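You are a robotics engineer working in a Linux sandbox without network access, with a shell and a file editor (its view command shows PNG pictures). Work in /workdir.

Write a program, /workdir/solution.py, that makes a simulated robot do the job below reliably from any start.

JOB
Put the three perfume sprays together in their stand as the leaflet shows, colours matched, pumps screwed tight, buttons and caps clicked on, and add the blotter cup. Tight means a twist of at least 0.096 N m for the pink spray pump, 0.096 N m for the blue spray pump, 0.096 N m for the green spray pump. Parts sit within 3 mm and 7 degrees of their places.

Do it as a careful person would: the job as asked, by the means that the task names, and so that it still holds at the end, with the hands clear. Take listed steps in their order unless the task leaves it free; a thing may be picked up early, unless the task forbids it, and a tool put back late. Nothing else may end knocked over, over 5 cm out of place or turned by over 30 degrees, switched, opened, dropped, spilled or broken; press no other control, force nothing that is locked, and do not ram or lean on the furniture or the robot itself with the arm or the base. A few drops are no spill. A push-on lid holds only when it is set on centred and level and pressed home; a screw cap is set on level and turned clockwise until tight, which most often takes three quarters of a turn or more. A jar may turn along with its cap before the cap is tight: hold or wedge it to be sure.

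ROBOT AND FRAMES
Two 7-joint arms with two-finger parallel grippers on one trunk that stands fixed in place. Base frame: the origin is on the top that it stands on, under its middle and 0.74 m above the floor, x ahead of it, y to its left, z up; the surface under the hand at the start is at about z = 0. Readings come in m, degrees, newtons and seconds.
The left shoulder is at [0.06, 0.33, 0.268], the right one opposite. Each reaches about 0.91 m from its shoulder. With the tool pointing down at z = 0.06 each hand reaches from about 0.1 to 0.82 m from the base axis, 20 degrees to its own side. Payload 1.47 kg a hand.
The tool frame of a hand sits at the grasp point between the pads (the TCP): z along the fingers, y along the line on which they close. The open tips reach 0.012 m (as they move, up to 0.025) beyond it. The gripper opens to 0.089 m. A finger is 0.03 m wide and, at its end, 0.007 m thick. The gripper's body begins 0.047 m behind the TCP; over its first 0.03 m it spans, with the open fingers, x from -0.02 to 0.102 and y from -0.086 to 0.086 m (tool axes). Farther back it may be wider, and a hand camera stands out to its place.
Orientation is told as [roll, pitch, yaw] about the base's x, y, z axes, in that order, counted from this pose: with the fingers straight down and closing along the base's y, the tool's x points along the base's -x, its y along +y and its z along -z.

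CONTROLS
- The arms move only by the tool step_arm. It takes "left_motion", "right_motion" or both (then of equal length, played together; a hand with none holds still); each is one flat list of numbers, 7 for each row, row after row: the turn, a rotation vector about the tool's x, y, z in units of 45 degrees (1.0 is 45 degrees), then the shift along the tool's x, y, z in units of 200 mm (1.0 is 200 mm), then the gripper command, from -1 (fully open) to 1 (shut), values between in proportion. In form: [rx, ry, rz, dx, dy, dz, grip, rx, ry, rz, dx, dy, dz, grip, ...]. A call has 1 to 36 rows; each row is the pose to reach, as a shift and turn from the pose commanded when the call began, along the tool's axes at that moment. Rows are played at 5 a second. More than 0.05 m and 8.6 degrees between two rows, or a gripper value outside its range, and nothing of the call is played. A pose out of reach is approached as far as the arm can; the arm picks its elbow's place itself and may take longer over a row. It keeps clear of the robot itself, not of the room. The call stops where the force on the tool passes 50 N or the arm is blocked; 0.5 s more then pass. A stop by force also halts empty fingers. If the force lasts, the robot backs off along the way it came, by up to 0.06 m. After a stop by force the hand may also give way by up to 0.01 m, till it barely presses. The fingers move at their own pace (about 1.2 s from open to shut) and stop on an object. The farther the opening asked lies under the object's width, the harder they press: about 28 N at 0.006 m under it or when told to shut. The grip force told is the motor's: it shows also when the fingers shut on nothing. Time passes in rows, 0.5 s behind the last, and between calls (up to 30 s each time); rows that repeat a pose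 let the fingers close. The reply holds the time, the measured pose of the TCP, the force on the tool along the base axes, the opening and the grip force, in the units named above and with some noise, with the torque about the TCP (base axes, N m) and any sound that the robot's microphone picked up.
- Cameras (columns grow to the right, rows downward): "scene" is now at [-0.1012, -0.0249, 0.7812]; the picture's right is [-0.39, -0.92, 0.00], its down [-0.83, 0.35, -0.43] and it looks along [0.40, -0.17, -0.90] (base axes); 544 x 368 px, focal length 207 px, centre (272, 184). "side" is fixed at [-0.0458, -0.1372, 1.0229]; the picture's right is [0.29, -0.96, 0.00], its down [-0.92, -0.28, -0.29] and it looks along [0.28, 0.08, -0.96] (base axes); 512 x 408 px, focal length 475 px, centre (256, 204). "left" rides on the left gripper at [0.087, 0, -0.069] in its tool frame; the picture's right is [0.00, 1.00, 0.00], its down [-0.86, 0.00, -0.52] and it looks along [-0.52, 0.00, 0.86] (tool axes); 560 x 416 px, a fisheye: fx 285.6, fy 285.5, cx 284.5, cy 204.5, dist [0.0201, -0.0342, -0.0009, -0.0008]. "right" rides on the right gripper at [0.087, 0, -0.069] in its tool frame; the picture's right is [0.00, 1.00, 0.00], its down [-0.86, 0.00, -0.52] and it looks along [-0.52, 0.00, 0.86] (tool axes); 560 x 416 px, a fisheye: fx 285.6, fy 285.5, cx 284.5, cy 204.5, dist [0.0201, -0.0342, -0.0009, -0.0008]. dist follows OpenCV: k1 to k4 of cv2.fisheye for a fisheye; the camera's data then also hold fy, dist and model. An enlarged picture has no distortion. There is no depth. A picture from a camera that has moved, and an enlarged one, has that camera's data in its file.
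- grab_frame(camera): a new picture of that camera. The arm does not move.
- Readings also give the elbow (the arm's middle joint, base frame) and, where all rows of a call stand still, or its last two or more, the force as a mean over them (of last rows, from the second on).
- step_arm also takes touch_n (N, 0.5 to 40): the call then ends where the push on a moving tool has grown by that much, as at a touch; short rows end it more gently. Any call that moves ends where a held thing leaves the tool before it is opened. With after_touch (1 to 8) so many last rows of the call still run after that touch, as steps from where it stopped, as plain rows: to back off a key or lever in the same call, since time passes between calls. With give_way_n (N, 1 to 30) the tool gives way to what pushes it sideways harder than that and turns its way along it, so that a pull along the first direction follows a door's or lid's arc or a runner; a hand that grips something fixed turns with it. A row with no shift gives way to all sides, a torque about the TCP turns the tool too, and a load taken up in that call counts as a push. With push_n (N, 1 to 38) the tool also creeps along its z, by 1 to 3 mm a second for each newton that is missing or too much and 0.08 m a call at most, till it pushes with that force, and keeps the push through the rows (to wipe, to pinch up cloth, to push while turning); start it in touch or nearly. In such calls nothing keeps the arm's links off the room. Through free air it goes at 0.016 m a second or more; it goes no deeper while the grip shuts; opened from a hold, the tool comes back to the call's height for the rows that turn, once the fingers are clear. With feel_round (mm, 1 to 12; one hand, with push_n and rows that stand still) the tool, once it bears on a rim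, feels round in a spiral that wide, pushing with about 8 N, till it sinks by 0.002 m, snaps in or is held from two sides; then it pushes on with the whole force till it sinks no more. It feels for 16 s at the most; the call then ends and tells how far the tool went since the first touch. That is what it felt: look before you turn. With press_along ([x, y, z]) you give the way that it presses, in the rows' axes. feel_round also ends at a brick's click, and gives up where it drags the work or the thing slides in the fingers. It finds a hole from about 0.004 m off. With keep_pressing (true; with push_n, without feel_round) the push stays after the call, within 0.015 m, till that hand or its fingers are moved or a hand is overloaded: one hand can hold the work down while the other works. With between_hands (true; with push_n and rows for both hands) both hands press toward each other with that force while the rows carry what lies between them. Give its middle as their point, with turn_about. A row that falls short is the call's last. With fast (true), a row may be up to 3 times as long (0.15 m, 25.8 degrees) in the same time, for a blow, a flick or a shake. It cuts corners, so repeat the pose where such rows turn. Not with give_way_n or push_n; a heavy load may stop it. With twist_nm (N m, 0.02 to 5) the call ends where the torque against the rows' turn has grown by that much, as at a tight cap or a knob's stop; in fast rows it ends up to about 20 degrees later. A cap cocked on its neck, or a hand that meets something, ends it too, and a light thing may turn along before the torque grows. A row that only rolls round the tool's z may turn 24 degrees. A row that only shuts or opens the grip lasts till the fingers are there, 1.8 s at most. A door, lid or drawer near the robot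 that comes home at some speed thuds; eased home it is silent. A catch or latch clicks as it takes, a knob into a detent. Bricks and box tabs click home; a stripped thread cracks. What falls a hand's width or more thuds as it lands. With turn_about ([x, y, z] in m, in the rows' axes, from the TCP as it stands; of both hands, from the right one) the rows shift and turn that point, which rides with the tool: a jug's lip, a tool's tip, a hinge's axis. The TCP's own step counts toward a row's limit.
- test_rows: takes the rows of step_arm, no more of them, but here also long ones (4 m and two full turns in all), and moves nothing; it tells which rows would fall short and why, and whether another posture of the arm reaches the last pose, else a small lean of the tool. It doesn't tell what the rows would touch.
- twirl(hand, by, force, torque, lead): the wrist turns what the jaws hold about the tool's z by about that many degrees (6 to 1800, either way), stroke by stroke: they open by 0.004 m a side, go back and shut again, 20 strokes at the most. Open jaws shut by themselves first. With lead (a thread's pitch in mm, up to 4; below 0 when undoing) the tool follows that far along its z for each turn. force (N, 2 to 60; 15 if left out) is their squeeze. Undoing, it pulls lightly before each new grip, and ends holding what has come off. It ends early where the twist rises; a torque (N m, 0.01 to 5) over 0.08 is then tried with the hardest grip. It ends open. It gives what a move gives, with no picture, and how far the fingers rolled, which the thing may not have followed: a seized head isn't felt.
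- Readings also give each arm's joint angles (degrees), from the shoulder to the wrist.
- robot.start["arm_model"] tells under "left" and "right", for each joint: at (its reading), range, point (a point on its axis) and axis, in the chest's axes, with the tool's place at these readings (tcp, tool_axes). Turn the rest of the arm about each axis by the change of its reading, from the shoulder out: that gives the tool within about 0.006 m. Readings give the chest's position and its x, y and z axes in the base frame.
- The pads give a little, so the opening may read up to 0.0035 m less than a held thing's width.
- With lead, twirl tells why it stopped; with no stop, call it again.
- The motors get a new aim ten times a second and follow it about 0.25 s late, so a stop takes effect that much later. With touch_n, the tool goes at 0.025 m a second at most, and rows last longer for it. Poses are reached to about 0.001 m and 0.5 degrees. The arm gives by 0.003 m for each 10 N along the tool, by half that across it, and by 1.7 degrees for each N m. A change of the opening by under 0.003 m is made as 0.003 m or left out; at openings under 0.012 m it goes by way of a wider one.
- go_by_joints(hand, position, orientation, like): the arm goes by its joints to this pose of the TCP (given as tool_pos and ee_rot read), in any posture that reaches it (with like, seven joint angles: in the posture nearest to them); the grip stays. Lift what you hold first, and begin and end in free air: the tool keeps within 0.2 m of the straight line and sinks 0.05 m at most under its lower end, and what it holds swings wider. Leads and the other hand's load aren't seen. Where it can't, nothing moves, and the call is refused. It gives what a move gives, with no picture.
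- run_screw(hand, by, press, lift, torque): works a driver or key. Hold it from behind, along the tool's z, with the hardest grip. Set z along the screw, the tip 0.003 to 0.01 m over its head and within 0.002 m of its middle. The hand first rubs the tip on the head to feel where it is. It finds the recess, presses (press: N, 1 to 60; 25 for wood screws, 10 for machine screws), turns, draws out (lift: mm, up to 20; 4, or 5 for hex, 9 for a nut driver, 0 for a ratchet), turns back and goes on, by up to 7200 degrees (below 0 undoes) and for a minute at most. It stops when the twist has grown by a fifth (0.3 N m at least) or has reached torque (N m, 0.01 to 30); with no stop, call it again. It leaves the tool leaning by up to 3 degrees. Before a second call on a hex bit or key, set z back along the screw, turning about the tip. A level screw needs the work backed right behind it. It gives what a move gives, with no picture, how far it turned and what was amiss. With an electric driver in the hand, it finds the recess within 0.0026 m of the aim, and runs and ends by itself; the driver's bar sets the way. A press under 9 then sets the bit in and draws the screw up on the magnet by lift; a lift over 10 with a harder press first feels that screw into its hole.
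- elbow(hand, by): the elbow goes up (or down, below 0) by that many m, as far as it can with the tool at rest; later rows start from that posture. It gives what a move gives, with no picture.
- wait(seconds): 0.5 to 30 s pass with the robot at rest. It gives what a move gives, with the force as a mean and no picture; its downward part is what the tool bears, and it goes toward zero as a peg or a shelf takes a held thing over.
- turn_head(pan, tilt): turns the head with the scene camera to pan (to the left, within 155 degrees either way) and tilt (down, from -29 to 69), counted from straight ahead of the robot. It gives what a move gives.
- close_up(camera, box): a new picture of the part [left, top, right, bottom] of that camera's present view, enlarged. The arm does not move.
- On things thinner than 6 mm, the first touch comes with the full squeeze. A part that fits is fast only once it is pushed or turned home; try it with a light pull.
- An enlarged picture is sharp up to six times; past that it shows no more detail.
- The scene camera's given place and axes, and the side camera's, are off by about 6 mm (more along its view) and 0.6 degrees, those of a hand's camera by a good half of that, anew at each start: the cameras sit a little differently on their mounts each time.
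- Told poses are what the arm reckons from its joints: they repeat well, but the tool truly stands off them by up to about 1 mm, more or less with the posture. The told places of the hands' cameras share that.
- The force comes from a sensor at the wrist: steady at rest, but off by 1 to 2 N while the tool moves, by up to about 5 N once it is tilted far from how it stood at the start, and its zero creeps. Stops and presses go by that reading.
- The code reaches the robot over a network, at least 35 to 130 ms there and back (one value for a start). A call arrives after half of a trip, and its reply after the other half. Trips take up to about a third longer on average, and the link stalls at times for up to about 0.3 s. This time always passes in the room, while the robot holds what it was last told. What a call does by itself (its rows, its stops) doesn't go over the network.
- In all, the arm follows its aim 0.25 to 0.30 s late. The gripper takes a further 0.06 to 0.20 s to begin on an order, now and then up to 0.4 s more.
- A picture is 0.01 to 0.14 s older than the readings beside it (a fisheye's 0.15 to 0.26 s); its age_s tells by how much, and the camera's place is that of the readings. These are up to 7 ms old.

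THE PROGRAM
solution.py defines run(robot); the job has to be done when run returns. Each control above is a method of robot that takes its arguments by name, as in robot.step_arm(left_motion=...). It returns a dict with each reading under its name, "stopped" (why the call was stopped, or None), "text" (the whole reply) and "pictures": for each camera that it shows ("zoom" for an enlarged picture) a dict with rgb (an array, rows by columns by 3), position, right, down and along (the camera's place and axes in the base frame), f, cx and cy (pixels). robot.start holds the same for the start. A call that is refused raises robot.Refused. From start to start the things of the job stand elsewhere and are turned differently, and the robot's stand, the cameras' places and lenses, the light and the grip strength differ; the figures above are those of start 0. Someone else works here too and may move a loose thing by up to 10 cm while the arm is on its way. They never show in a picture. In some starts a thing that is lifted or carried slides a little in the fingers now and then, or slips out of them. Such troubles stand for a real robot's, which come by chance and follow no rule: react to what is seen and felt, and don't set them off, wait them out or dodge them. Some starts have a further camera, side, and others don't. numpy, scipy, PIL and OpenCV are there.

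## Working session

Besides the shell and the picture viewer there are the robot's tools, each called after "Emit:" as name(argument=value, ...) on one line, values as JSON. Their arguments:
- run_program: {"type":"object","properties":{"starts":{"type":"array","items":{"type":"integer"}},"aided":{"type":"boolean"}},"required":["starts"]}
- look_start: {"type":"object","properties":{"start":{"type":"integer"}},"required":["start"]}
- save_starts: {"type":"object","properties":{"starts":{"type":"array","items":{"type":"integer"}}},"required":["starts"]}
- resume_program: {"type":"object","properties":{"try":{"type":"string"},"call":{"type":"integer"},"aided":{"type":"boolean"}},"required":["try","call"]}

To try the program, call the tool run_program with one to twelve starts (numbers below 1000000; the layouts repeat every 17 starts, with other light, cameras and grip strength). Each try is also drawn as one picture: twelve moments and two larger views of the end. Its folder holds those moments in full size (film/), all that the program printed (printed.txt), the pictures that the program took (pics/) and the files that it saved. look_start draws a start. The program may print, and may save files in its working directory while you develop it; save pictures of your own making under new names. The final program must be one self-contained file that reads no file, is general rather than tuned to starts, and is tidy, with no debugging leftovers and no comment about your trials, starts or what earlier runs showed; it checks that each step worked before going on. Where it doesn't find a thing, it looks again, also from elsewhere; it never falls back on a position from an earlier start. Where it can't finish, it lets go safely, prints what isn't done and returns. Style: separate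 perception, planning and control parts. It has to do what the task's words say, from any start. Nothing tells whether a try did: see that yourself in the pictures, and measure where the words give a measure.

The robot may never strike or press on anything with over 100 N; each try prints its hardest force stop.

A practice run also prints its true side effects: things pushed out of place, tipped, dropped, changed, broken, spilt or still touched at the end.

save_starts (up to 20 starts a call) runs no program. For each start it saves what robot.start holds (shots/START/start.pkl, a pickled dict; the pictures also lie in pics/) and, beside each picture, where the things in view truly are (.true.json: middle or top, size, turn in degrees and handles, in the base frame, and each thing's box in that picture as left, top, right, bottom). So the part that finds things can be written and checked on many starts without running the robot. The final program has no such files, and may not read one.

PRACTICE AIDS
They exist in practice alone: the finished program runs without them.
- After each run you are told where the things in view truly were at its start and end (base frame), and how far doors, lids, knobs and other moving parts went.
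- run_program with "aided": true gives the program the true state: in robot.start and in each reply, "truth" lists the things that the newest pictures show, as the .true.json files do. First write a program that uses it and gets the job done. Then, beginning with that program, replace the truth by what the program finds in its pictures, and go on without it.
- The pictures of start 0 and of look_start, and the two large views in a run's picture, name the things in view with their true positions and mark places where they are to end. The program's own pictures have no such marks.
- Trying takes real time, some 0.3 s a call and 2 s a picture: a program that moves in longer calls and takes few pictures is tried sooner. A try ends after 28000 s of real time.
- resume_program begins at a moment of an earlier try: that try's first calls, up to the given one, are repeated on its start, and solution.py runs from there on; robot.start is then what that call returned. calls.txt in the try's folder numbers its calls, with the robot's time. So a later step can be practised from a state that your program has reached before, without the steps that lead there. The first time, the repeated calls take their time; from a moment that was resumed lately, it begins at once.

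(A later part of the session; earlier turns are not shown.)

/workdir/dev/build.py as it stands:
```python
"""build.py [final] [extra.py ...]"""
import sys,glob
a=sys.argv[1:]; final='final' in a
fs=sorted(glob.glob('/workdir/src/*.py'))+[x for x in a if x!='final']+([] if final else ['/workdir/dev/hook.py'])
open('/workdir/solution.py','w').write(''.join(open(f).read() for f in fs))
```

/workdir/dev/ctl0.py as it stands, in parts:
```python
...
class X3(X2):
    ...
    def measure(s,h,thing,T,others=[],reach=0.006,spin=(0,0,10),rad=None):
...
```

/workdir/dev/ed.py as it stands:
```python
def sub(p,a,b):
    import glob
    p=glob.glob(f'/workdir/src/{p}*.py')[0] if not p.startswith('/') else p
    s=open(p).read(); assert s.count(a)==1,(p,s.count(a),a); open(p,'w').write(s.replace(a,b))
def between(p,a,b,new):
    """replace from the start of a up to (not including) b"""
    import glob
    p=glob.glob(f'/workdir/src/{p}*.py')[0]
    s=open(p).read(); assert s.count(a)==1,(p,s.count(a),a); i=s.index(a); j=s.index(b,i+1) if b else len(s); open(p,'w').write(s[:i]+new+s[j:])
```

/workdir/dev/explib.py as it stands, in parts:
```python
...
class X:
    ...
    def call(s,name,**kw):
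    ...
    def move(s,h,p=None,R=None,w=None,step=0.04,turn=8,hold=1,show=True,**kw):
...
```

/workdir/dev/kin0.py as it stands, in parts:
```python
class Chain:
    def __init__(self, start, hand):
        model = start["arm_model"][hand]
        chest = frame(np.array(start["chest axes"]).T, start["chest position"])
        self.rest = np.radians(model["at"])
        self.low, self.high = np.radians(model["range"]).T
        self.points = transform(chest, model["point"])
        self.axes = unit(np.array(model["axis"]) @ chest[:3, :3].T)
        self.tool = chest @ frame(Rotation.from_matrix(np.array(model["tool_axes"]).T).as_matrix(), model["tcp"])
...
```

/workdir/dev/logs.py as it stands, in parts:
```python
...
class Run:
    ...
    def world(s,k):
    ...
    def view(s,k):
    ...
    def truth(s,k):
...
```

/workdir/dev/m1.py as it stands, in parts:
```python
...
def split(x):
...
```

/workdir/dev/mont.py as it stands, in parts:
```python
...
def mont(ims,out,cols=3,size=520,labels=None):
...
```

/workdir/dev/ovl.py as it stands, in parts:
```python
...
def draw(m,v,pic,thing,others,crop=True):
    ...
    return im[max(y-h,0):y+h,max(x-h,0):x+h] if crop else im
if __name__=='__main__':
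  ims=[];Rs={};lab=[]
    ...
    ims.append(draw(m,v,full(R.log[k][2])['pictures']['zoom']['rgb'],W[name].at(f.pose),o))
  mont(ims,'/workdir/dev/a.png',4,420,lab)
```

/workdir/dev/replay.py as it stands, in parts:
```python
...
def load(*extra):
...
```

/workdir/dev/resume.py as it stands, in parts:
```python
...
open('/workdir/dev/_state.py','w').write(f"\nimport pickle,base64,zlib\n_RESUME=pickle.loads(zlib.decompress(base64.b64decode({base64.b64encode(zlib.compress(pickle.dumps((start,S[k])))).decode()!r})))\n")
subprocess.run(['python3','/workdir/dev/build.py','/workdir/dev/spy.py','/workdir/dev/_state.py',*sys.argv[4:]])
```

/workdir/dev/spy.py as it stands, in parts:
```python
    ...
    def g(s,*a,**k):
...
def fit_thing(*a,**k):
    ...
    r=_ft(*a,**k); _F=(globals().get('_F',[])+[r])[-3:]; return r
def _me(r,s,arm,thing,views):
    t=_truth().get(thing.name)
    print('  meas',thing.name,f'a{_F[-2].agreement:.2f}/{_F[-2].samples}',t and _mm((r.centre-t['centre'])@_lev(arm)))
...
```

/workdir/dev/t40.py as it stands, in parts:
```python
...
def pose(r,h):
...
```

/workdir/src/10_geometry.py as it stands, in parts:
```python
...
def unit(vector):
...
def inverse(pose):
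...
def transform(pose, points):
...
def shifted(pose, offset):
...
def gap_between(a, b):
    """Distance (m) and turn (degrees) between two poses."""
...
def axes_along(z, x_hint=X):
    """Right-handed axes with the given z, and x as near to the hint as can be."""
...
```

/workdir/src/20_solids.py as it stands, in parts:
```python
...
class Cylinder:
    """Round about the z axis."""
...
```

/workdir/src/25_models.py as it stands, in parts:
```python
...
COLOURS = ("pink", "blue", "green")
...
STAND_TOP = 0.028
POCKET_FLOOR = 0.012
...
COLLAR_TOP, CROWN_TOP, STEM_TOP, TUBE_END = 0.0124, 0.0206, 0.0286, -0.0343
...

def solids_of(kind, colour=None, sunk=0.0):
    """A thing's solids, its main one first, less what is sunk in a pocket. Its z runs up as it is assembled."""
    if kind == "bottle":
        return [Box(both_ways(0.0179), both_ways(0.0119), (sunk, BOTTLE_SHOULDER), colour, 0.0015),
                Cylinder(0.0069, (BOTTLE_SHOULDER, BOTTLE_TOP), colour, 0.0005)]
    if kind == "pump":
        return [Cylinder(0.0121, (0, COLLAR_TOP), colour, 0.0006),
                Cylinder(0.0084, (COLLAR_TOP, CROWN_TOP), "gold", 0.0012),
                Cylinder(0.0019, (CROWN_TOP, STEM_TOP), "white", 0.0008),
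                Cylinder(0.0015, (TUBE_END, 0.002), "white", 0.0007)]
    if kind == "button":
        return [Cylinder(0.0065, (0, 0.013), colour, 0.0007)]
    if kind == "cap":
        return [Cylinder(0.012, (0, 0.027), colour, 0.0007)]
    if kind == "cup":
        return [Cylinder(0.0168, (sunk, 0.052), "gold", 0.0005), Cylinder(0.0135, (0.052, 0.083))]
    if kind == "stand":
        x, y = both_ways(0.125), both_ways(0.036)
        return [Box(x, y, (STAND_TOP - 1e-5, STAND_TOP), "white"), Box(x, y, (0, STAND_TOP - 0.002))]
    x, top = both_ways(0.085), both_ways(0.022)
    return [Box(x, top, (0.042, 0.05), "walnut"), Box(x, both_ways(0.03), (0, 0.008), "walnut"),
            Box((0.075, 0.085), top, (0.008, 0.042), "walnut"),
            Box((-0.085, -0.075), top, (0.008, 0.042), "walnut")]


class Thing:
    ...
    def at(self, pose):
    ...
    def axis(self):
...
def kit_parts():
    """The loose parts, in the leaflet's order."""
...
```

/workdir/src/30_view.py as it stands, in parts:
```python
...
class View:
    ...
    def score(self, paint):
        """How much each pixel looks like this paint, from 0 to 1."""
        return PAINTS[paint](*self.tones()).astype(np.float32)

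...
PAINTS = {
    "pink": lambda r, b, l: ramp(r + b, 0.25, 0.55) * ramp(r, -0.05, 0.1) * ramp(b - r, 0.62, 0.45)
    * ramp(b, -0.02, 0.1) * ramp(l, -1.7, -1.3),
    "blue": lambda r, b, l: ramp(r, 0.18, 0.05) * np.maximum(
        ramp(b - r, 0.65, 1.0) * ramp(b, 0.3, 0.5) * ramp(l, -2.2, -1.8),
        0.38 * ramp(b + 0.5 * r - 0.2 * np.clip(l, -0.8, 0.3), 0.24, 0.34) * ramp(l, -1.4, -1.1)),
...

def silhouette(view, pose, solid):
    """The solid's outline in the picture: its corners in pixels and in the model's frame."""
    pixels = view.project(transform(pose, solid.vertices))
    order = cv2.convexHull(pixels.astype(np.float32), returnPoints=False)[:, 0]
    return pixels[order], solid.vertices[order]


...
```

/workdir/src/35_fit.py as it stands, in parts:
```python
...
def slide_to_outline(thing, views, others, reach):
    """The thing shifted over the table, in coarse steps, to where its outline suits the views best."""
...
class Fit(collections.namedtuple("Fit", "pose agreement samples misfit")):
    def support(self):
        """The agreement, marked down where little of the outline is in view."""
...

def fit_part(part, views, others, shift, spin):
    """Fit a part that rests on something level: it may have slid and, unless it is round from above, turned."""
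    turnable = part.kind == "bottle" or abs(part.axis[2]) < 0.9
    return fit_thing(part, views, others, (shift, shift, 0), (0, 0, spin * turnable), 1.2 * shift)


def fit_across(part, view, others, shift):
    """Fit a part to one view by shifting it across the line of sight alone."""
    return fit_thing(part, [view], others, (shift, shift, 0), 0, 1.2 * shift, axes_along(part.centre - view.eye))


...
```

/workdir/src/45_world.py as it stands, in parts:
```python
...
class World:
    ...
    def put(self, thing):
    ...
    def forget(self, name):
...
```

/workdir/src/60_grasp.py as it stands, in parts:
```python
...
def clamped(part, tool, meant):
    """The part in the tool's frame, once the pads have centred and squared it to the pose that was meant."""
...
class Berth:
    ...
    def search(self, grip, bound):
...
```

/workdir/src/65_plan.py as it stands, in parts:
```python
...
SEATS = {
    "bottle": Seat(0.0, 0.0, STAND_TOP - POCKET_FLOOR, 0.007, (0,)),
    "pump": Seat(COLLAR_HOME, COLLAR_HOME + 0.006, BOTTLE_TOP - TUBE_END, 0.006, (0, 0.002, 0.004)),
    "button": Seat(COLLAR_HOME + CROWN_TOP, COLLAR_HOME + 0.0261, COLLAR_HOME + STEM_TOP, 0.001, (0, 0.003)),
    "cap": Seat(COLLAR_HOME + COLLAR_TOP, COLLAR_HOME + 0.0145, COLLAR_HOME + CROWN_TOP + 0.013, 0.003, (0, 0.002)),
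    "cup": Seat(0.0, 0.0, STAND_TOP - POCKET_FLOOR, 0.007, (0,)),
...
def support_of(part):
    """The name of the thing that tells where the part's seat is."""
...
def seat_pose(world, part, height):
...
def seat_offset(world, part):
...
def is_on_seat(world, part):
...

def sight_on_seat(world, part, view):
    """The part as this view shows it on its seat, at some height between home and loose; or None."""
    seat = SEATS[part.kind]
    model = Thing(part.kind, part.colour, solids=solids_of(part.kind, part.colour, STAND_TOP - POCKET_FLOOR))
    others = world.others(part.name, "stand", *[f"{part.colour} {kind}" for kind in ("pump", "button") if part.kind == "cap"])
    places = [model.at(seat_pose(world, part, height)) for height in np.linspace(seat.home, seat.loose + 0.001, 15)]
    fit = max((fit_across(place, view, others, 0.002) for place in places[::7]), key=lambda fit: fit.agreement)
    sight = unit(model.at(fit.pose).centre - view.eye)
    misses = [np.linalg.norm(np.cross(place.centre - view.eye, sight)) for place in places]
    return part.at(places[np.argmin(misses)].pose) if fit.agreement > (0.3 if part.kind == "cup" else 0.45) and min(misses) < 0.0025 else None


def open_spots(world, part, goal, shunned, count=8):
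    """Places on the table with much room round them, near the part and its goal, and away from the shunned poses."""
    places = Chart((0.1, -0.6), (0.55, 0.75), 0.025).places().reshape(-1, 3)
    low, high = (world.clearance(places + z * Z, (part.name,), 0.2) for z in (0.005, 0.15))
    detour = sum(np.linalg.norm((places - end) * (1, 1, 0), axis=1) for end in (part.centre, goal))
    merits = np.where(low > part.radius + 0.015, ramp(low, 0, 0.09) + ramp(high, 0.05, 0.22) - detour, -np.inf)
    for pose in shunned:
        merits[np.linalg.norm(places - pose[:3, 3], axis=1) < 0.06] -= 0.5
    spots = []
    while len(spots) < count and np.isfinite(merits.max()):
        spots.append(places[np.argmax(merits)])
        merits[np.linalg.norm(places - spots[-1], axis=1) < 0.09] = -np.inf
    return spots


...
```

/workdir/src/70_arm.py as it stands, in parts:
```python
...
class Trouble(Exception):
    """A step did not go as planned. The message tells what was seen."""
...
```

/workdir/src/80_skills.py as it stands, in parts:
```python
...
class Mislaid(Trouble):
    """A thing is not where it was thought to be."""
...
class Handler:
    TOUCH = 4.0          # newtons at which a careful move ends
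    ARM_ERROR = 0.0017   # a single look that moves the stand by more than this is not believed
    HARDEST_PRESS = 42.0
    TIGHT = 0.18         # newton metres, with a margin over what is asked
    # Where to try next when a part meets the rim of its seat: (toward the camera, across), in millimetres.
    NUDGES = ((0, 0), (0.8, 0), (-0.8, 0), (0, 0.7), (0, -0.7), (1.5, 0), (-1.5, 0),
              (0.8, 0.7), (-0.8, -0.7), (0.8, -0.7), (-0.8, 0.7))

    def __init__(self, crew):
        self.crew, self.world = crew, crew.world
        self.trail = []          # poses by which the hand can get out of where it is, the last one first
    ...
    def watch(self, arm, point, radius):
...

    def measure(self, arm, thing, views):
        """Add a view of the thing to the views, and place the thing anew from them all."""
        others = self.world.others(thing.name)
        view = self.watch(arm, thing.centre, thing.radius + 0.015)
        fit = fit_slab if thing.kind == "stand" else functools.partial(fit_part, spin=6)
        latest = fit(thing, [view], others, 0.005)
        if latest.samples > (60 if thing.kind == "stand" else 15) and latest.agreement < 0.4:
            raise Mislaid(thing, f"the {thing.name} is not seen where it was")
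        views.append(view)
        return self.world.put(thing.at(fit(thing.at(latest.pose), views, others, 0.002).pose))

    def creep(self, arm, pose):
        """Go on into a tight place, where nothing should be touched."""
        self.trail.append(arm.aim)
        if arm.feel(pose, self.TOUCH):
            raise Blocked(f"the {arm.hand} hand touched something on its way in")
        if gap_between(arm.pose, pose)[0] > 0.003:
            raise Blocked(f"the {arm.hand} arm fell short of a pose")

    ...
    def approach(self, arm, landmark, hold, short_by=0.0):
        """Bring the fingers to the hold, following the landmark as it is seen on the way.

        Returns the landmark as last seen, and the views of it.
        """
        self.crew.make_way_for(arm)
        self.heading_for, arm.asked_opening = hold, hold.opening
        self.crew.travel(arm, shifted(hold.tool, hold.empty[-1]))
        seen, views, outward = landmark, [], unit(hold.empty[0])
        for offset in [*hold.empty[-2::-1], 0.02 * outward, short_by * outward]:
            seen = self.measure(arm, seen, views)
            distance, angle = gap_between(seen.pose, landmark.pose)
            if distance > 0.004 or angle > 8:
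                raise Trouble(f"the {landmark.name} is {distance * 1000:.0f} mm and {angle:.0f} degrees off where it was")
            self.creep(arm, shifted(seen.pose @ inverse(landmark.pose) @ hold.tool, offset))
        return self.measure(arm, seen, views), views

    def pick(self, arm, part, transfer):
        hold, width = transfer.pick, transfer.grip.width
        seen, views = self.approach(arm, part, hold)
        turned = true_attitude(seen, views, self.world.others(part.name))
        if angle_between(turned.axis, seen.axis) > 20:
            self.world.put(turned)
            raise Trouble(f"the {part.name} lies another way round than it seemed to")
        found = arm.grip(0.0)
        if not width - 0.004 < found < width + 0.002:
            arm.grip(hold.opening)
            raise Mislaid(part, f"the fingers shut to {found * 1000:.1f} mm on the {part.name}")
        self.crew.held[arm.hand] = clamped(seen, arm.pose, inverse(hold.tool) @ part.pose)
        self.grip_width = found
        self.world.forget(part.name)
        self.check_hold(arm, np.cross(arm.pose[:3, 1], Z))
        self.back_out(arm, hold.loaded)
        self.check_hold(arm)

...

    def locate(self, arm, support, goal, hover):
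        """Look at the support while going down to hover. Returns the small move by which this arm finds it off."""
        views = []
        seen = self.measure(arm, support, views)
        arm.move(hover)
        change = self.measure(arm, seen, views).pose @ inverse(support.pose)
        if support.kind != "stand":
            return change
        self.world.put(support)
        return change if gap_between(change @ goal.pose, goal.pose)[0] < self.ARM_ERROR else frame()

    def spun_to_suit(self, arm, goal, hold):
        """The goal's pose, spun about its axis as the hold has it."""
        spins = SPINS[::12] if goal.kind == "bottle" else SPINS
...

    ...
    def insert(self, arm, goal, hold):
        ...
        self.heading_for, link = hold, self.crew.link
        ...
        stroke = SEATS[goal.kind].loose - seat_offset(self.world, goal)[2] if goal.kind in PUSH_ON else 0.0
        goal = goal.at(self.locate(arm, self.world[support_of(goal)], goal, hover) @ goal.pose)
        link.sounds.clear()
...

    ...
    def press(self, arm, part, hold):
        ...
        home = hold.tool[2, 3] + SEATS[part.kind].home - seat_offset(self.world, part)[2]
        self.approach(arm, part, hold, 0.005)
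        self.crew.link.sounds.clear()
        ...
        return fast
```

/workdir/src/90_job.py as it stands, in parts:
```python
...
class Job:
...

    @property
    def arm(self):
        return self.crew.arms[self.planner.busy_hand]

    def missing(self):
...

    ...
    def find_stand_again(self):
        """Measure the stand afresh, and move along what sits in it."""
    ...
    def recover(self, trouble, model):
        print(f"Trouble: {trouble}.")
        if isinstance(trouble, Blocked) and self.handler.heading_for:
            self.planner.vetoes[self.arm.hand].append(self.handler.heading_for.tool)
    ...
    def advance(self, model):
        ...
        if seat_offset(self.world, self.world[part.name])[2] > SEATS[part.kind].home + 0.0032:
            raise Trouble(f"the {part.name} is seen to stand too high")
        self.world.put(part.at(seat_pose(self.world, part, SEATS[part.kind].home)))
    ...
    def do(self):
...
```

```bash
cd /workdir && export PYTHONPATH=dev:$PYTHONPATH OMP_NUM_THREADS=1 && python3 - <<'E'
from ed import *
sub('25','''                Cylinder(0.0084, (COLLAR_TOP, CROWN_TOP), "gold", 0.0012),
''','''                Cylinder(0.0084, (0.006, CROWN_TOP), "gold", 0.0012),    # from inside the collar: its foot mirrors that
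''')
sub('35','''def fit_part(part, views, others, shift, spin):
    """Fit a part that rests on something level: it may have slid and, unless it is round from above, turned."""
    turnable = part.kind == "bottle" or abs(part.axis[2]) < 0.9
    return fit_thing(part, views, others, (shift, shift, 0), (0, 0, spin * turnable), 1.2 * shift)


def fit_across(part, view, others, shift):
    """Fit a part to one view by shifting it across the line of sight alone."""
    return fit_thing(part, [view], others, (shift, shift, 0), 0, 1.2 * shift, axes_along(part.centre - view.eye))
''','''def fit_part(part, views, others, shift, spin, rise=0.0):
    """Fit a part that rests on something level: it may have slid and, unless it is round from above, turned."""
    turnable = part.kind == "bottle" or abs(part.axis[2]) < 0.9
    return fit_thing(part, views, others, (shift, shift, rise), (0, 0, spin * turnable), 1.2 * shift)


def fit_across(part, view, others, shift, spin=0.0):
    """Fit a part to one view, keeping its distance from the camera."""
    return fit_thing(part, [view], others, (shift, shift, 0), spin, 1.2 * shift, axes_along(part.centre - view.eye))
''')
E
python3 dev/build.py dev/spy.py; cat > dev/t46.py <<'E'
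"""inspect views -> /tmp/insp_N.pkl (light)"""
import re,sys,pickle
from logs import *
out=[]
for d in sys.argv[1:]:
    R=Run(d)
    rows=[(int(g[1]),g[2].strip()) for l in open(d+'/dev.txt') for g in [re.search(r'\[(\d+)\] +insp (\w+ ?[a-z]*) ',l)] if g]
    if d.endswith('049_start33'): rows+=[(k,'pink pump') for k in (464,469,473)]
    for k,name in rows:
        T=R.truth(k); out.append((d[5:],k,name,R.log[k],R.state(k),R.readings(k),R.start['arm_model'],{x:R.start[x] for x in('chest axes','chest position')},T.get(name)))
pickle.dump(out,open('dev/insp.pkl','wb')); print(len(out))
E
python3 dev/t46.py runs/04[789]_* runs/042_* runs/038_*; ls -la dev/insp.pkl
cat > dev/t47.py <<'E'
import sys,pickle,collections
from logs import *
from replay import load
m=load(); from multiprocessing import Pool
D=pickle.load(open('dev/insp.pkl','rb'))
def setup(x):
    d,k,name,entry,state,readings,am,ch,t=x
    R=Run.__new__(Run); R.m=m; R.log={k:entry}; R.states={k:state}; R.readings=lambda k:readings; R.chains={h:m.Chain({'arm_model':am,**ch},h) for h in m.HANDS}
    return R.world(k),R.view(k),{p.name:p for p in m.kit_parts()}
def one(i):
    W,v,K=setup(D[i]); name=D[i][2]; part=K[name]; out=[]
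    nxt={'bottle':'pump','pump':'button','button':'cap'}.get(part.kind)
    fits=[]; fa=m.fit_across
    m.fit_across=lambda p,*a,**k:(fits.append((p.name,fa(p,*a,**k))),fits[-1][1])[1]
    t=D[i][-1]; home={'bottle':.043,'pump':.062,'button':.092,'cap':.091,'cup':.054}[part.kind]; th=round((t['centre'][2]-home)*1000) if t else 0
    for p,state in [(part,'loose' if th>2 else 'home')]+([(K[part.colour+' '+nxt],'absent')] if nxt and th<=2 else []):
        fits.clear(); W.put(p.at(m.seat_pose(W,p,m.SEATS[p.kind].home))); r=m.sight_on_seat(W,W[p.name],v)
        out.append((p.kind,state,bool(r),round(max(f.agreement for n,f in fits if n==p.name),2),round((m.seat_offset(W,r)[2]-m.SEATS[p.kind].home)*1000,1) if r else None,f'{D[i][0]}:{D[i][1]}'))
    m.fit_across=fa
    return out
if __name__=='__main__':
    res=sum(Pool(2).map(one,[i for i in range(len(D)) if len(sys.argv)<2 or D[i][2].split()[-1] in sys.argv[1:]]),[]); G=collections.defaultdict(list)
    for r in res: G[r[:2]].append(r)
    for key,v in sorted(G.items()):
        a=sorted(v,key=lambda r:r[3]); h=sorted(float(r[4]) for r in v if r[2])
        print(*key,sum(r[2] for r in v),'/',len(v),'agree',[float(r[3]) for r in (a[-4:] if key[1]=='absent' else a[:4])],'h',h[:3],h[-5:],[r[5] for r in v if r[2]==(key[1]=='absent')][:4])
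E
time python3 dev/t47.py
```

```text
363
-rw-r--r-- 1 agent agent 115749134 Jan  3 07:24 dev/insp.pkl
bottle home 60 / 60 agree [0.75, 0.78, 0.78, 0.78] h [0.0, 0.0, 0.0] [0.4, 0.5, 0.6, 0.7, 1.0] []
button absent 0 / 52 agree [0.02, 0.05, 0.06, 0.22] h [] [] []
button home 53 / 53 agree [0.98, 0.98, 0.98, 0.99] h [-0.0, -0.0, -0.0] [1.9, 1.9, 2.3, 2.3, 2.8] []
button loose 22 / 22 agree [0.99, 1.0, 1.0, 1.0] h [3.2, 3.7, 4.2] [5.6, 5.6, 5.6, 6.0, 6.5] []
cap absent 0 / 53 agree [0.13, 0.13, 0.15, 0.18] h [] [] []
cap home 51 / 51 agree [0.84, 0.9, 0.94, 0.95] h [0.0, -0.0, -0.0] [0.7, 0.9, 1.1, 1.1, 1.1] []
cup home 17 / 17 agree [0.42, 0.43, 0.47, 0.48] h [0.0, 0.0, 0.0] [0.0, 0.0, 0.0, 1.0, 1.0] []
pump absent 0 / 60 agree [0.16, 0.17, 0.19, 0.23] h [] [] []
pump home 51 / 52 agree [0.42, 0.45, 0.46, 0.59] h [-0.0, -0.0, -0.0] [1.0, 1.0, 1.5, 1.5, 1.5] ['038_start21:377']
pump loose 105 / 108 agree [0.14, 0.14, 0.46, 0.49] h [3.5, 4.5, 5.0] [7.0, 7.0, 7.0, 7.0, 7.0] ['049_start33:464', '049_start33:469', '049_start33:473']
real	1m15.093s
user	2m19.206s
sys	0m7.824s
```

```bash
cd /workdir && export PYTHONPATH=dev:$PYTHONPATH OMP_NUM_THREADS=1 && cat > dev/t48.py <<'E'
import sys
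from t47 import *; from ovl import draw; from mont import mont
def best(i):
    W,v,K=setup(D[i]); p=K[D[i][2]]; fits=[]; fa=m.fit_across
    def g(q,view,others,*a,**k):
        f=fa(q,view,others,*a,**k); fits.append((q.at(f.pose),others,f)); return f
    m.fit_across=g; W.put(p.at(m.seat_pose(W,p,m.SEATS[p.kind].home))); m.sight_on_seat(W,W[p.name],v); m.fit_across=fa
    q,o,f=max((x for x in fits if x[0].name==p.name),key=lambda x:x[2].agreement)
    return f.agreement,f'{D[i][0]}:{D[i][1]} {f.agreement:.2f}/{f.samples}',draw(m,v,v.rgb,q,o)
res=sorted(Pool(2).map(best,[i for i in range(len(D)) if D[i][2].split()[-1]==sys.argv[1]]),key=lambda r:r[0])[:int(sys.argv[2])]
mont([r[2] for r in res],'/workdir/dev/a.png',5,330,[r[1] for r in res])
E
python3 dev/t48.py pump 10
```

```text
(no output)
```

View /workdir/dev/a.png

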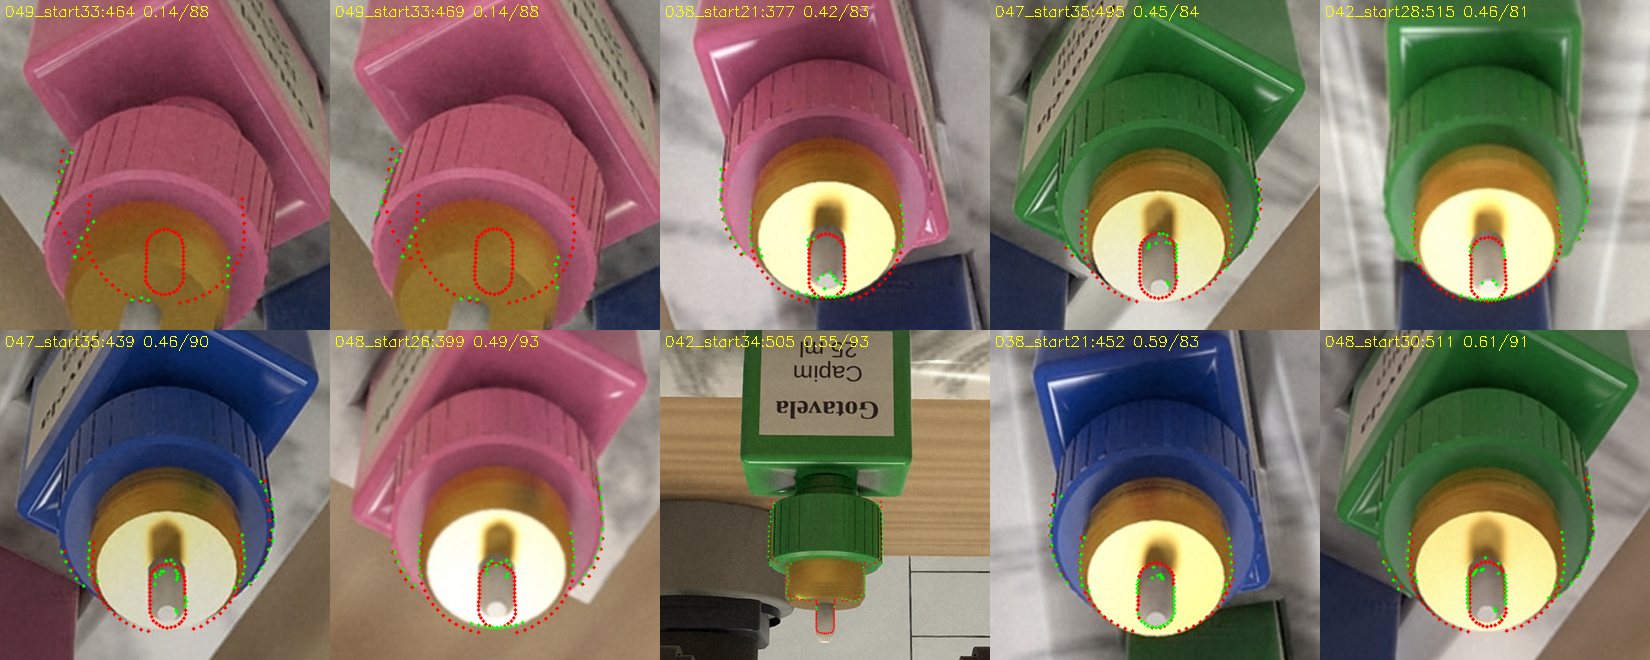

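```bash
cd /workdir && grep -n "score(\|\.paint" src/*.py | grep -v "^src/3[05]" ; grep -n "^def sight_parts" -B42 -A36 src/40_find.py
```

```text
src/20_solids.py:11:        self.paint, self.rounding = paint, rounding
src/20_solids.py:34:        self.r, self.z, self.paint = r, z, paint
src/40_find.py:30:        return sum(self.warp(view, view.score(paint) * view.unblocked, z) for view in views) / (seen + 0.3)
src/40_find.py:57:    votes = chart.votes(views, top.paint, top.centre[2] + top.half[2])
src/40_find.py:90:            scores[k] += [weight @ view.sample(view.score(colour), view.project(points)) for colour in COLOURS]
src/40_find.py:126:            merits = merits + contrast(view, solid.paint, transform(pose, points), normals, shifts, 0.003)
src/40_find.py:157:            if on_table and not any(solid.paint == paint or thing.kind == "mast" for thing in near for solid in thing.solids):
src/45_world.py:26:            label = np.where(view.score("table") > 0.5, 1, foreign).astype(np.uint8)
src/45_world.py:29:                view.paint_over(label, thing, 2 + int(np.searchsorted(cls.LEVELS, top)),
src/45_world.py:31:            labels.append(np.where(view.score("table") > 0.5, 1, label) * view.unblocked)
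src/75_crew.py:110:        spots = find_spots(sorted({part.solids[0].paint for part in wanted}), views, area, world.others())
src/75_crew.py:124:                     for sighting in sight_parts([part for part in wanted if part.solids[0].paint == paint],
120-    shifts, guesses = lattice(0.018 if model.radius > 0.025 else 0.009, 0.003), []
121-    for axes in turns:
122-        pose = rested(model, axes, place, level).pose
123-        merits, count = 0, 0
124-        for view, solid in itertools.product(views, model.solids[:2 if model.kind == "pump" else 1]):
125-            points, normals = outline_samples(view, pose, solid, 24)
126-            merits = merits + contrast(view, solid.paint, transform(pose, points), normals, shifts, 0.003)
127-            count += len(points)
128-        guesses.append((merits.max() / count, shifted(pose, shifts[merits.argmax()])))
129-    return max(guesses, key=lambda guess: guess[0])
130-
131-
132-def levels_near(place, others):
133-    """Heights on which something at this place could rest."""
134-    levels = {0.0}
135-    for other in others:
136-        for solid in other.solids if other.kind in ("stand", "holder") else []:
137-            top = solid.centre[2] + solid.half[2]
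138-            if solid.distance(transform(inverse(other.pose), place + top * Z)) < 0.015:
139-                levels |= {POCKET_FLOOR, STAND_TOP} if other.kind == "stand" else {0.008, 0.05}
140-    return levels
141-
142-
143-def find_spots(paints, views, area, known):
144-    """(paint, place) wherever most views agree on a paint above the table, apart from the known things."""
145-    chart = Chart(*area, 0.002)
146-    heights = np.arange(0.006, 0.066, 0.006)
147-    table = cv2.GaussianBlur(chart.votes(views, "table", 0), (0, 0), 10)
148-    spots = []
149-    for paint in paints:
150-        votes = np.max([cv2.GaussianBlur(chart.votes(views, paint, z), (0, 0), 1.2) for z in heights], axis=0)
151-        peaks = (votes > 0.4) & (votes > 0.85 * ndimage.maximum_filter(votes, 17))
152-        labels, count = ndimage.label(ndimage.binary_dilation(peaks, iterations=2))
153-        for row, column in ndimage.center_of_mass(peaks, labels, range(1, count + 1)):
154-            place = chart.point(row, column)
155-            near = [thing for thing in known if thing.distance(place + np.outer(heights, Z)).min() < 0.003]
156-            on_table = table[int(row), int(column)] > 0.2 or any(thing.kind in ("stand", "holder") for thing in near)
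157-            if on_table and not any(solid.paint == paint or thing.kind == "mast" for thing in near for solid in thing.solids):
158-                spots.append((paint, place))
159-    return spots
160-
161-
162:def sight_parts(models, place, views, others, propped):
163-    """How well each of the models, all of one paint, explains what the views show at the place.
164-
165-    propped allows for a part that doesn't rest level.
166-    """
167-    guesses = [(*match_part(model, turns, place, level, views[:3]), model)
168-               for model in models for turns in resting_axes(model.kind) for level in levels_near(place, others)]
169-    sightings = []
170-    for merit, pose, model in sorted(guesses, key=lambda guess: -guess[0])[:4]:
171-        if merit > 0.1:
172-            fit = fit_part(model.at(pose), views, others, 0.005, 12)
173-            sightings.append((fit.agreement * ramp(fit.samples, 0, 40), model.at(fit.pose), views))
174-            if propped and fit.agreement < 0.8:
175-                fit = fit_thing(model.at(fit.pose), views, others, 0.006, 20, 0.009)
176-                sightings.append(((fit.agreement - 0.2) * ramp(fit.samples, 0, 40), model.at(fit.pose), views))
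177-    return sightings
178-
179-
180-def choose_parts(sightings, others):
181-    """The best sighting of each part, such that no two share a place."""
182-    found = []
183-    for agreement, part, views in sorted(sightings, key=lambda sighting: -sighting[0]):
184-        core = transform(part.pose, part.solids[0].centre)
185-        if agreement > 0.45 and not any(other.name == part.name or (other.kind != "stand" and other.distance(core) < 0.003)
186-                                        for other in found + others):
187-            found.append(true_attitude(part, views, others))
188-    return found
189-
190-
191-def bore_evidence(part, view, others):
192-    """Up to 1 if the view shows a button's or cap's bore at the end where the pose has it; down to -1 if at the other."""
193-    solid, bore = part.solids[0], BORES[part.kind]
194-    pose = fit_across(part, view, others, 0.002).pose
195-    eye = transform(inverse(pose), view.eye)
196-    end, side = (solid.z[0], 1) if eye[2] < solid.centre[2] else (solid.z[1], -1)
197-    rings = transform(pose, [Cylinder.ring(r, end, 24) for r in (0.5 * bore, (bore + solid.r) / 2)])
198-    if not view.shows(rings).all() or any(hidden(view, rings[0], other).any() for other in others + view.blockers):
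```

```bash
cd /workdir && export PYTHONPATH=dev:$PYTHONPATH OMP_NUM_THREADS=1 && python3 - <<'E'
from ed import *
sub('25','''                Cylinder(0.0084, (0.006, CROWN_TOP), "gold", 0.0012),    # from inside the collar: its foot mirrors that
''','''                Cylinder(0.0084, (COLLAR_TOP, CROWN_TOP), f"gold on {colour}" if seated else "gold", 0.0012),
''')
sub('25','''def solids_of(kind, colour=None, sunk=0.0):
    """A thing's solids, its main one first, less what is sunk in a pocket. Its z runs up as it is assembled."""
''','''def solids_of(kind, colour=None, seated=False):
    """A thing's solids, its main one first, with z up as it is assembled. seated: as it looks in the stand."""
    sunk = (STAND_TOP - POCKET_FLOOR) * seated
''')
sub('25','''    @property
    def centre(self):
        return transform(self.pose, self.middle)
''','''    def as_seated(self):
        return Thing(self.kind, self.colour, self.pose, solids_of(self.kind, self.colour, seated=True))

    @property
    def centre(self):
        return transform(self.pose, self.middle)
''')
sub('30','''

def silhouette(view''','''# Gold mirrors the colour that it stands on, and glares from above: there, the end of that colour tells more.
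PAINTS.update({f"gold on {colour}": lambda *tones, colour=colour: 0.8 * PAINTS["gold"](*tones) + 1 - PAINTS[colour](*tones)
               for colour in COLOURS})


def silhouette(view''')
sub('30','''"""How much each pixel looks like this paint, from 0 to 1."""''','''"""How much each pixel looks like this paint: 0 for not at all, 1 for fully."""''')
between('65','def sight_on_seat(','def open_spots(','''def view_error(world, part, view):
    """How far off its known place this view shows what the part sits on."""
    below = world[f"{part.colour} bottle" if part.kind in ("pump", "cap") else support_of(part)].as_seated()
    fit = fit_across(below, view, world.others(), 0.003)
    return (fit.pose[:3, 3] - below.pose[:3, 3]) * (fit.support() > 0.55)


def sight_on_seat(world, part, view):
    """The part as this view shows it on its seat, between home and loose; or None. A cocked part counts as loose."""
    seat, model, error = SEATS[part.kind], part.as_seated(), view_error(world, part, view)
    others = world.others(part.name, "stand", *[f"{part.colour} {kind}" for kind in ("pump", "button") if part.kind == "cap"])
    poses = [seat_pose(world, part, height) for height in np.linspace(seat.home, seat.loose + 0.001, 15)]
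    places = [model.at(shifted(pose, error)) for pose in poses]
    fit = max((fit_across(place, view, others, 0.002) for place in places[::7]), key=lambda fit: fit.agreement)
    sight = unit(model.at(fit.pose).centre - view.eye)
    misses = [np.linalg.norm(np.cross(place.centre - view.eye, sight)) for place in places]
    if fit.agreement > (0.3 if part.kind == "cup" else 0.45) and min(misses) < 0.0035:
        return part.at(poses[np.argmin(misses)])
    cocked = fit_across(slide_to_outline(places[-1], [view], others, 0.009), view, others, 0.003, 6)
    return part.at(poses[-1]) if seat.loose and cocked.agreement > 0.6 else None


''')
E
python3 dev/build.py dev/spy.py; time python3 dev/t47.py
```

```text
bottle home 57 / 60 agree [0.56, 0.66, 0.76, 0.77] h [0.0, 0.0, 0.0] [1.0, 1.0, 1.0, 1.0, 1.0] ['049_start24:295', '042_start24:286', '038_start24:276']
button absent 0 / 52 agree [0.05, 0.05, 0.06, 0.23] h [] [] []
button home 53 / 53 agree [0.98, 0.98, 0.98, 0.99] h [0.0, -0.0, 0.0] [1.9, 2.3, 2.3, 2.3, 2.3] []
button loose 22 / 22 agree [0.98, 1.0, 1.0, 1.0] h [2.8, 3.2, 3.3] [5.6, 5.6, 6.0, 6.0, 6.0] []
cap absent 0 / 53 agree [0.45, 0.45, 0.5, 0.52] h [] [] []
cap home 51 / 51 agree [0.84, 0.9, 0.94, 0.95] h [0.0, -0.0, -0.0] [3.1, 3.1, 3.1, 3.1, 3.1] []
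cup home 17 / 17 agree [0.42, 0.43, 0.47, 0.48] h [0.0, 0.0, 0.0] [0.0, 0.0, 0.0, 0.6, 1.0] []
pump absent 0 / 60 agree [0.31, 0.33, 0.33, 0.38] h [] [] []
pump home 52 / 52 agree [0.59, 0.6, 0.61, 0.7] h [-0.0, -0.0, -0.0] [4.0, 4.5, 4.5, 4.5, 5.0] []
pump loose 108 / 108 agree [0.58, 0.59, 0.6, 0.67] h [3.5, 4.5, 5.0] [7.0, 7.0, 7.0, 7.0, 7.0] []
real	1m25.399s
user	2m36.794s
sys	0m7.990s
```

```bash
cd /workdir && export PYTHONPATH=dev:$PYTHONPATH OMP_NUM_THREADS=1 && cat > dev/t49.py <<'E'
from t47 import *
def f(i):
    W,v,K=setup(D[i]); p=K[D[i][2]]; t=D[i][-1]; seat=m.SEATS[p.kind]; model=p.as_seated()
    if not t: return None
    W.put(p.at(m.seat_pose(W,p,seat.loose)))
    others=W.others(p.name,"stand",*[f"{p.colour} {k}" for k in ("pump","button") if p.kind=="cap"])
    places=[model.at(m.seat_pose(W,p,h)) for h in np.linspace(seat.home,seat.loose+.001,3)]
    fit=max((m.fit_across(q,v,others,.002) for q in places),key=lambda f:f.agreement)
    sight=m.unit(model.at(fit.pose).centre-v.eye); out={}
    refs={'none':None,'bottle':W[p.colour+' bottle']}
    if p.kind=='button': refs['pump']=W[p.colour+' pump'].as_seated()
    for n,b in refs.items():
        e=0
        if b: g=m.fit_across(b,v,W.others(),.003); e=(g.pose[:3,3]-b.pose[:3,3])*(g.support()>.55)
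        zs=np.arange(-.01,.02,.0001); c=places[0].centre+e+np.outer(zs,m.Z); miss=np.linalg.norm(np.cross(c-v.eye,sight),axis=1)
        out[n]=(c[miss.argmin(),2]-t['centre'][2],miss.min())
    return p.kind,out,f'{D[i][0]}:{D[i][1]}'
res=[r for r in Pool(2).map(f,[i for i in range(len(D)) if D[i][2].split()[-1] in('pump','button','cap') and '33' not in D[i][0]]) if r]
for k in ('pump','button','cap'):
    for n in ('none','bottle','pump'):
        a=np.array([r[1][n] for r in res if r[0]==k and n in r[1]])*1000
        if len(a): print(k,n,'mean %.2f sd %.2f'%(a[:,0].mean(),a[:,0].std()),np.sort(a[:,0])[[0,1,2,-3,-2,-1]].round(1),'miss',np.sort(a[:,1])[-3:].round(1))
E
python3 dev/t49.py
```

```text
pump none mean -0.50 sd 0.78 [-3.2 -2.4 -2.2  1.2  1.2  1.3] miss [1.2 1.3 1.4]
pump bottle mean -0.68 sd 0.59 [-4.6 -2.1 -1.8  0.3  0.3  0.3] miss [0.5 0.5 0.6]
button none mean -0.07 sd 0.86 [-2.4 -2.3 -2.1  1.6  1.8  2.2] miss [0.9 0.9 1. ]
button bottle mean -0.28 sd 0.88 [-3.  -2.9 -2.3  1.   1.3  1.5] miss [1.4 1.5 1.6]
button pump mean -0.04 sd 0.82 [-1.7 -1.6 -1.6  1.1  1.1  1.5] miss [0.2 0.2 0.6]
cap none mean -1.13 sd 0.91 [-2.9 -2.8 -2.6  0.2  0.4  0.4] miss [0.4 0.6 0.6]
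cap bottle mean -1.20 sd 1.08 [-3.1 -2.9 -2.9  0.8  1.   1. ] miss [0.9 1.1 1.2]
```

```bash
cd /workdir && export PYTHONPATH=dev:$PYTHONPATH OMP_NUM_THREADS=1 && python3 - <<'E'
from ed import *
between('65','def view_error(','def open_spots(','''def sight_on_seat(world, part, view):
    """The part as this view shows it on its seat, between home and loose; or None. A cocked part counts as loose."""
    seat, model = SEATS[part.kind], part.as_seated()
    others = world.others(part.name, "stand", *[f"{part.colour} {kind}" for kind in ("pump", "button") if part.kind == "cap"])
    places = [model.at(seat_pose(world, part, height)) for height in np.linspace(seat.home, seat.loose + 0.001, 15)]
    fit = max((fit_across(place, view, others, 0.002) for place in places[::7]), key=lambda fit: fit.agreement)
    sight = unit(model.at(fit.pose).centre - view.eye)
    misses = [np.linalg.norm(np.cross(place.centre - view.eye, sight)) for place in places]
    if fit.agreement > (0.3 if part.kind == "cup" else 0.45) and min(misses) < 0.0035:
        return part.at(places[np.argmin(misses)].pose)
    cocked = fit_across(slide_to_outline(places[-1], [view], others, 0.009), view, others, 0.003, 6)
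    return part.at(places[-1].pose) if seat.loose and cocked.agreement > (0.5 if part.kind == "pump" else 0.7) else None


''')
between('80','    def measure(self','    def creep(','''    def measure(self, arm, thing, views, least=0.4):
        """Add a view of the thing to the views. Returns the thing as they all show it, if that is near its known place."""
        others, known = self.world.others(thing.name), self.world[thing.name]
        view = self.watch(arm, thing.centre, thing.radius + 0.015)
        fit = fit_slab if thing.kind == "stand" else functools.partial(fit_part, spin=6)
        latest = fit(thing, [view], others, 0.005)
        if latest.samples > (60 if thing.kind == "stand" else 15) and latest.agreement < least:
            raise Mislaid(thing, f"the {thing.name} is not seen where it was")
        views.append(view)
        seen = thing.at(fit(thing.at(latest.pose), views, others, 0.002).pose)
        distance, angle = gap_between(seen.pose, known.pose)
        if distance < self.ARM_ERROR and angle < 8:
            return seen
        message = f"the {thing.name} is {distance * 1000:.0f} mm and {angle:.0f} degrees off where it was"
        if thing.kind == "stand" or is_on_seat(self.world, known):
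            raise Mislaid(thing, message)
        self.world.put(seen)
        raise Trouble(message)

''')
sub('80','''            distance, angle = gap_between(seen.pose, landmark.pose)
            if distance > 0.004 or angle > 8:
                raise Trouble(f"the {landmark.name} is {distance * 1000:.0f} mm and {angle:.0f} degrees off where it was")
''','')
sub('80','''        return self.measure(arm, seen, views), views
''','''        return self.measure(arm, seen, views, least=0.2), views
''')
sub('80','''    ARM_ERROR = 0.0017   # a single look that moves the stand by more than this is not believed
''','''    ARM_ERROR = 0.0045   # how far off its known place an arm may find a thing that has not moved
''')
between('80','    def locate(self','    def spun_to_suit(','''    def locate(self, arm, support, hover):
        """Look at the support while going down to hover. Returns the small move by which this arm finds it off."""
        views = []
        seen = self.measure(arm, support.as_seated(), views)
        arm.move(hover)
        return self.measure(arm, seen, views).pose @ inverse(support.pose)

''')
sub('80','self.world[support_of(goal)], goal, hover)','self.world[support_of(goal)], hover)')
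sub('80','''        self.crew.held[arm.hand] = clamped(seen, arm.pose''','''        seen = seen.at(fit_part(seen, views, self.world.others(), 0.002, 6, rise=0.0002).pose)
        self.crew.held[arm.hand] = clamped(seen, arm.pose''')
sub('80','''        self.approach(arm, part, hold)
        tight''','''        self.approach(arm, self.world["stand"], hold)
        tight''')
sub('80','self.approach(arm, part, hold, 0.005)','self.approach(arm, self.world["stand"], hold, 0.005)')
sub('90','if isinstance(trouble, Blocked) and','if isinstance(trouble, (Blocked, Mislaid)) and')
sub('90','''raise Trouble(f"the {part.name} is seen to stand too high")''','''raise Mislaid(self.world["stand"], f"the {part.name} is seen to stand too high")''')
sub('/workdir/dev/spy.py','def _me(r,s,arm,thing,views):','def _me(r,s,arm,thing,views,**k):')
E
cat dev/resume.py; cat > dev/e20.py <<'E'
def experiment(job):
    arm=job.arm
    print(arm.link.readings['right_elbow'],np.degrees(arm.joints).round())
    r=arm.link.call('elbow',hand='right',by=0.3); print(r['t'],r['stopped'],r['right_elbow'],r['right_tool_pos'],np.degrees(arm.joints).round(),r['text'][:200])
    K={p.name:p for p in kit_parts()}
    job.world.forget('pink pump')
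    job.fit(K['pink pump'])
    print('stand',job.world['stand'].pose[:3].round(4).tolist())
    job.find_stand_again()
    print('stand',job.world['stand'].pose[:3].round(4).tolist(),job.world.pockets)
    job.do()
E
python3 dev/resume.py runs/049_start33 runs/049_start33 460 dev/e20.py
```

```text
"""resume.py first-folder folder call [extra.py ...] : builds a solution.py that restores the state saved at that call"""
import sys,pickle,base64,zlib,subprocess
from logs import *
first,folder,k=sys.argv[1],sys.argv[2],int(sys.argv[3]); start=full(read(first)[0][2]); S=states(folder)
if k not in S: sys.exit(f'no state at {k}; there are {list(S)}')
start={**start,'truth':None,'pictures':{h:{**start['pictures'][h],'rgb':np.zeros_like(start['pictures'][h]['rgb'])} for h in ('left','right')}}
open('/workdir/dev/_state.py','w').write(f"\nimport pickle,base64,zlib\n_RESUME=pickle.loads(zlib.decompress(base64.b64decode({base64.b64encode(zlib.compress(pickle.dumps((start,S[k])))).decode()!r})))\n")
subprocess.run(['python3','/workdir/dev/build.py','/workdir/dev/spy.py','/workdir/dev/_state.py',*sys.argv[4:]])
```

Emit:
resume_program(try="049_start33", call=460, aided=true)

```text
start 33: the program ran to its end; ended at 1727 s after 603 calls; force stops 0; side effects: none; picture: runs/050_start33/film.png
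truly, at the start (base frame, m): marble perfume stand middle [0.318, 0.002, 0.014], turned -88.0 degrees; pink perfume bottle middle [0.172, 0.192, 0.031], turned -6.0 degrees; blue perfume bottle middle [0.44, 0.153, 0.031], turned -173.0 degrees; green perfume bottle middle [0.426, 0.101, 0.031], turned -42.0 degrees; blotter cup middle [0.303, -0.292, 0.042], turned 160.0 degrees; pink spray pump middle [0.325, -0.36, 0.012], turned 73.0 degrees; pink spray button middle [0.09, -0.168, 0.007], turned -151.0 degrees; pink spray cap middle [0.123, 0.021, 0.014], turned -142.0 degrees; blue spray pump middle [0.219, -0.08, 0.012], turned -6.0 degrees; blue spray button middle [0.191, 0.115, 0.007], turned -136.0 degrees; blue spray cap middle [0.205, 0.374, 0.014], turned 172.0 degrees; green spray pump middle [0.155, -0.157, 0.012], turned -80.0 degrees; green spray button middle [0.25, -0.282, 0.007], turned 109.0 degrees; green spray cap middle [0.394, 0.244, 0.014], turned -73.0 degrees; powder brush middle [0.445, -0.417, 0.034], turned -90.0 degrees; orange eyeshadow pan middle [0.372, -0.384, 0.008], turned -90.0 degrees
truly, at the end (base frame, m): marble perfume stand middle [0.318, 0.002, 0.014], turned -88.0 degrees; pink perfume bottle middle [0.315, 0.094, 0.043], turned 92.0 degrees; blue perfume bottle middle [0.317, 0.032, 0.043], turned 92.0 degrees; green perfume bottle middle [0.319, -0.029, 0.043], turned -88.0 degrees; blotter cup middle [0.321, -0.092, 0.054], turned 178.0 degrees; pink spray pump middle [0.315, 0.094, 0.062], turned 168.0 degrees; pink spray button middle [0.315, 0.094, 0.092], turned 70.0 degrees; pink spray cap middle [0.315, 0.094, 0.091], turned -155.0 degrees; blue spray pump middle [0.317, 0.032, 0.062], turned 62.0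 degrees; blue spray button middle [0.317, 0.032, 0.093], turned -150.0 degrees; blue spray cap middle [0.317, 0.032, 0.091], turned 99.0 degrees; green spray pump middle [0.319, -0.029, 0.062], turned -84.0 degrees; green spray button middle [0.319, -0.029, 0.092], turned -130.0 degrees; green spray cap middle [0.319, -0.029, 0.091], turned -86.0 degrees; pump holder middle [0.32, -0.19, 0.025], turned -90.0 degrees; perfume spray leaflet middle [0.595, 0.018, 0.133], turned -94.0 degrees
```

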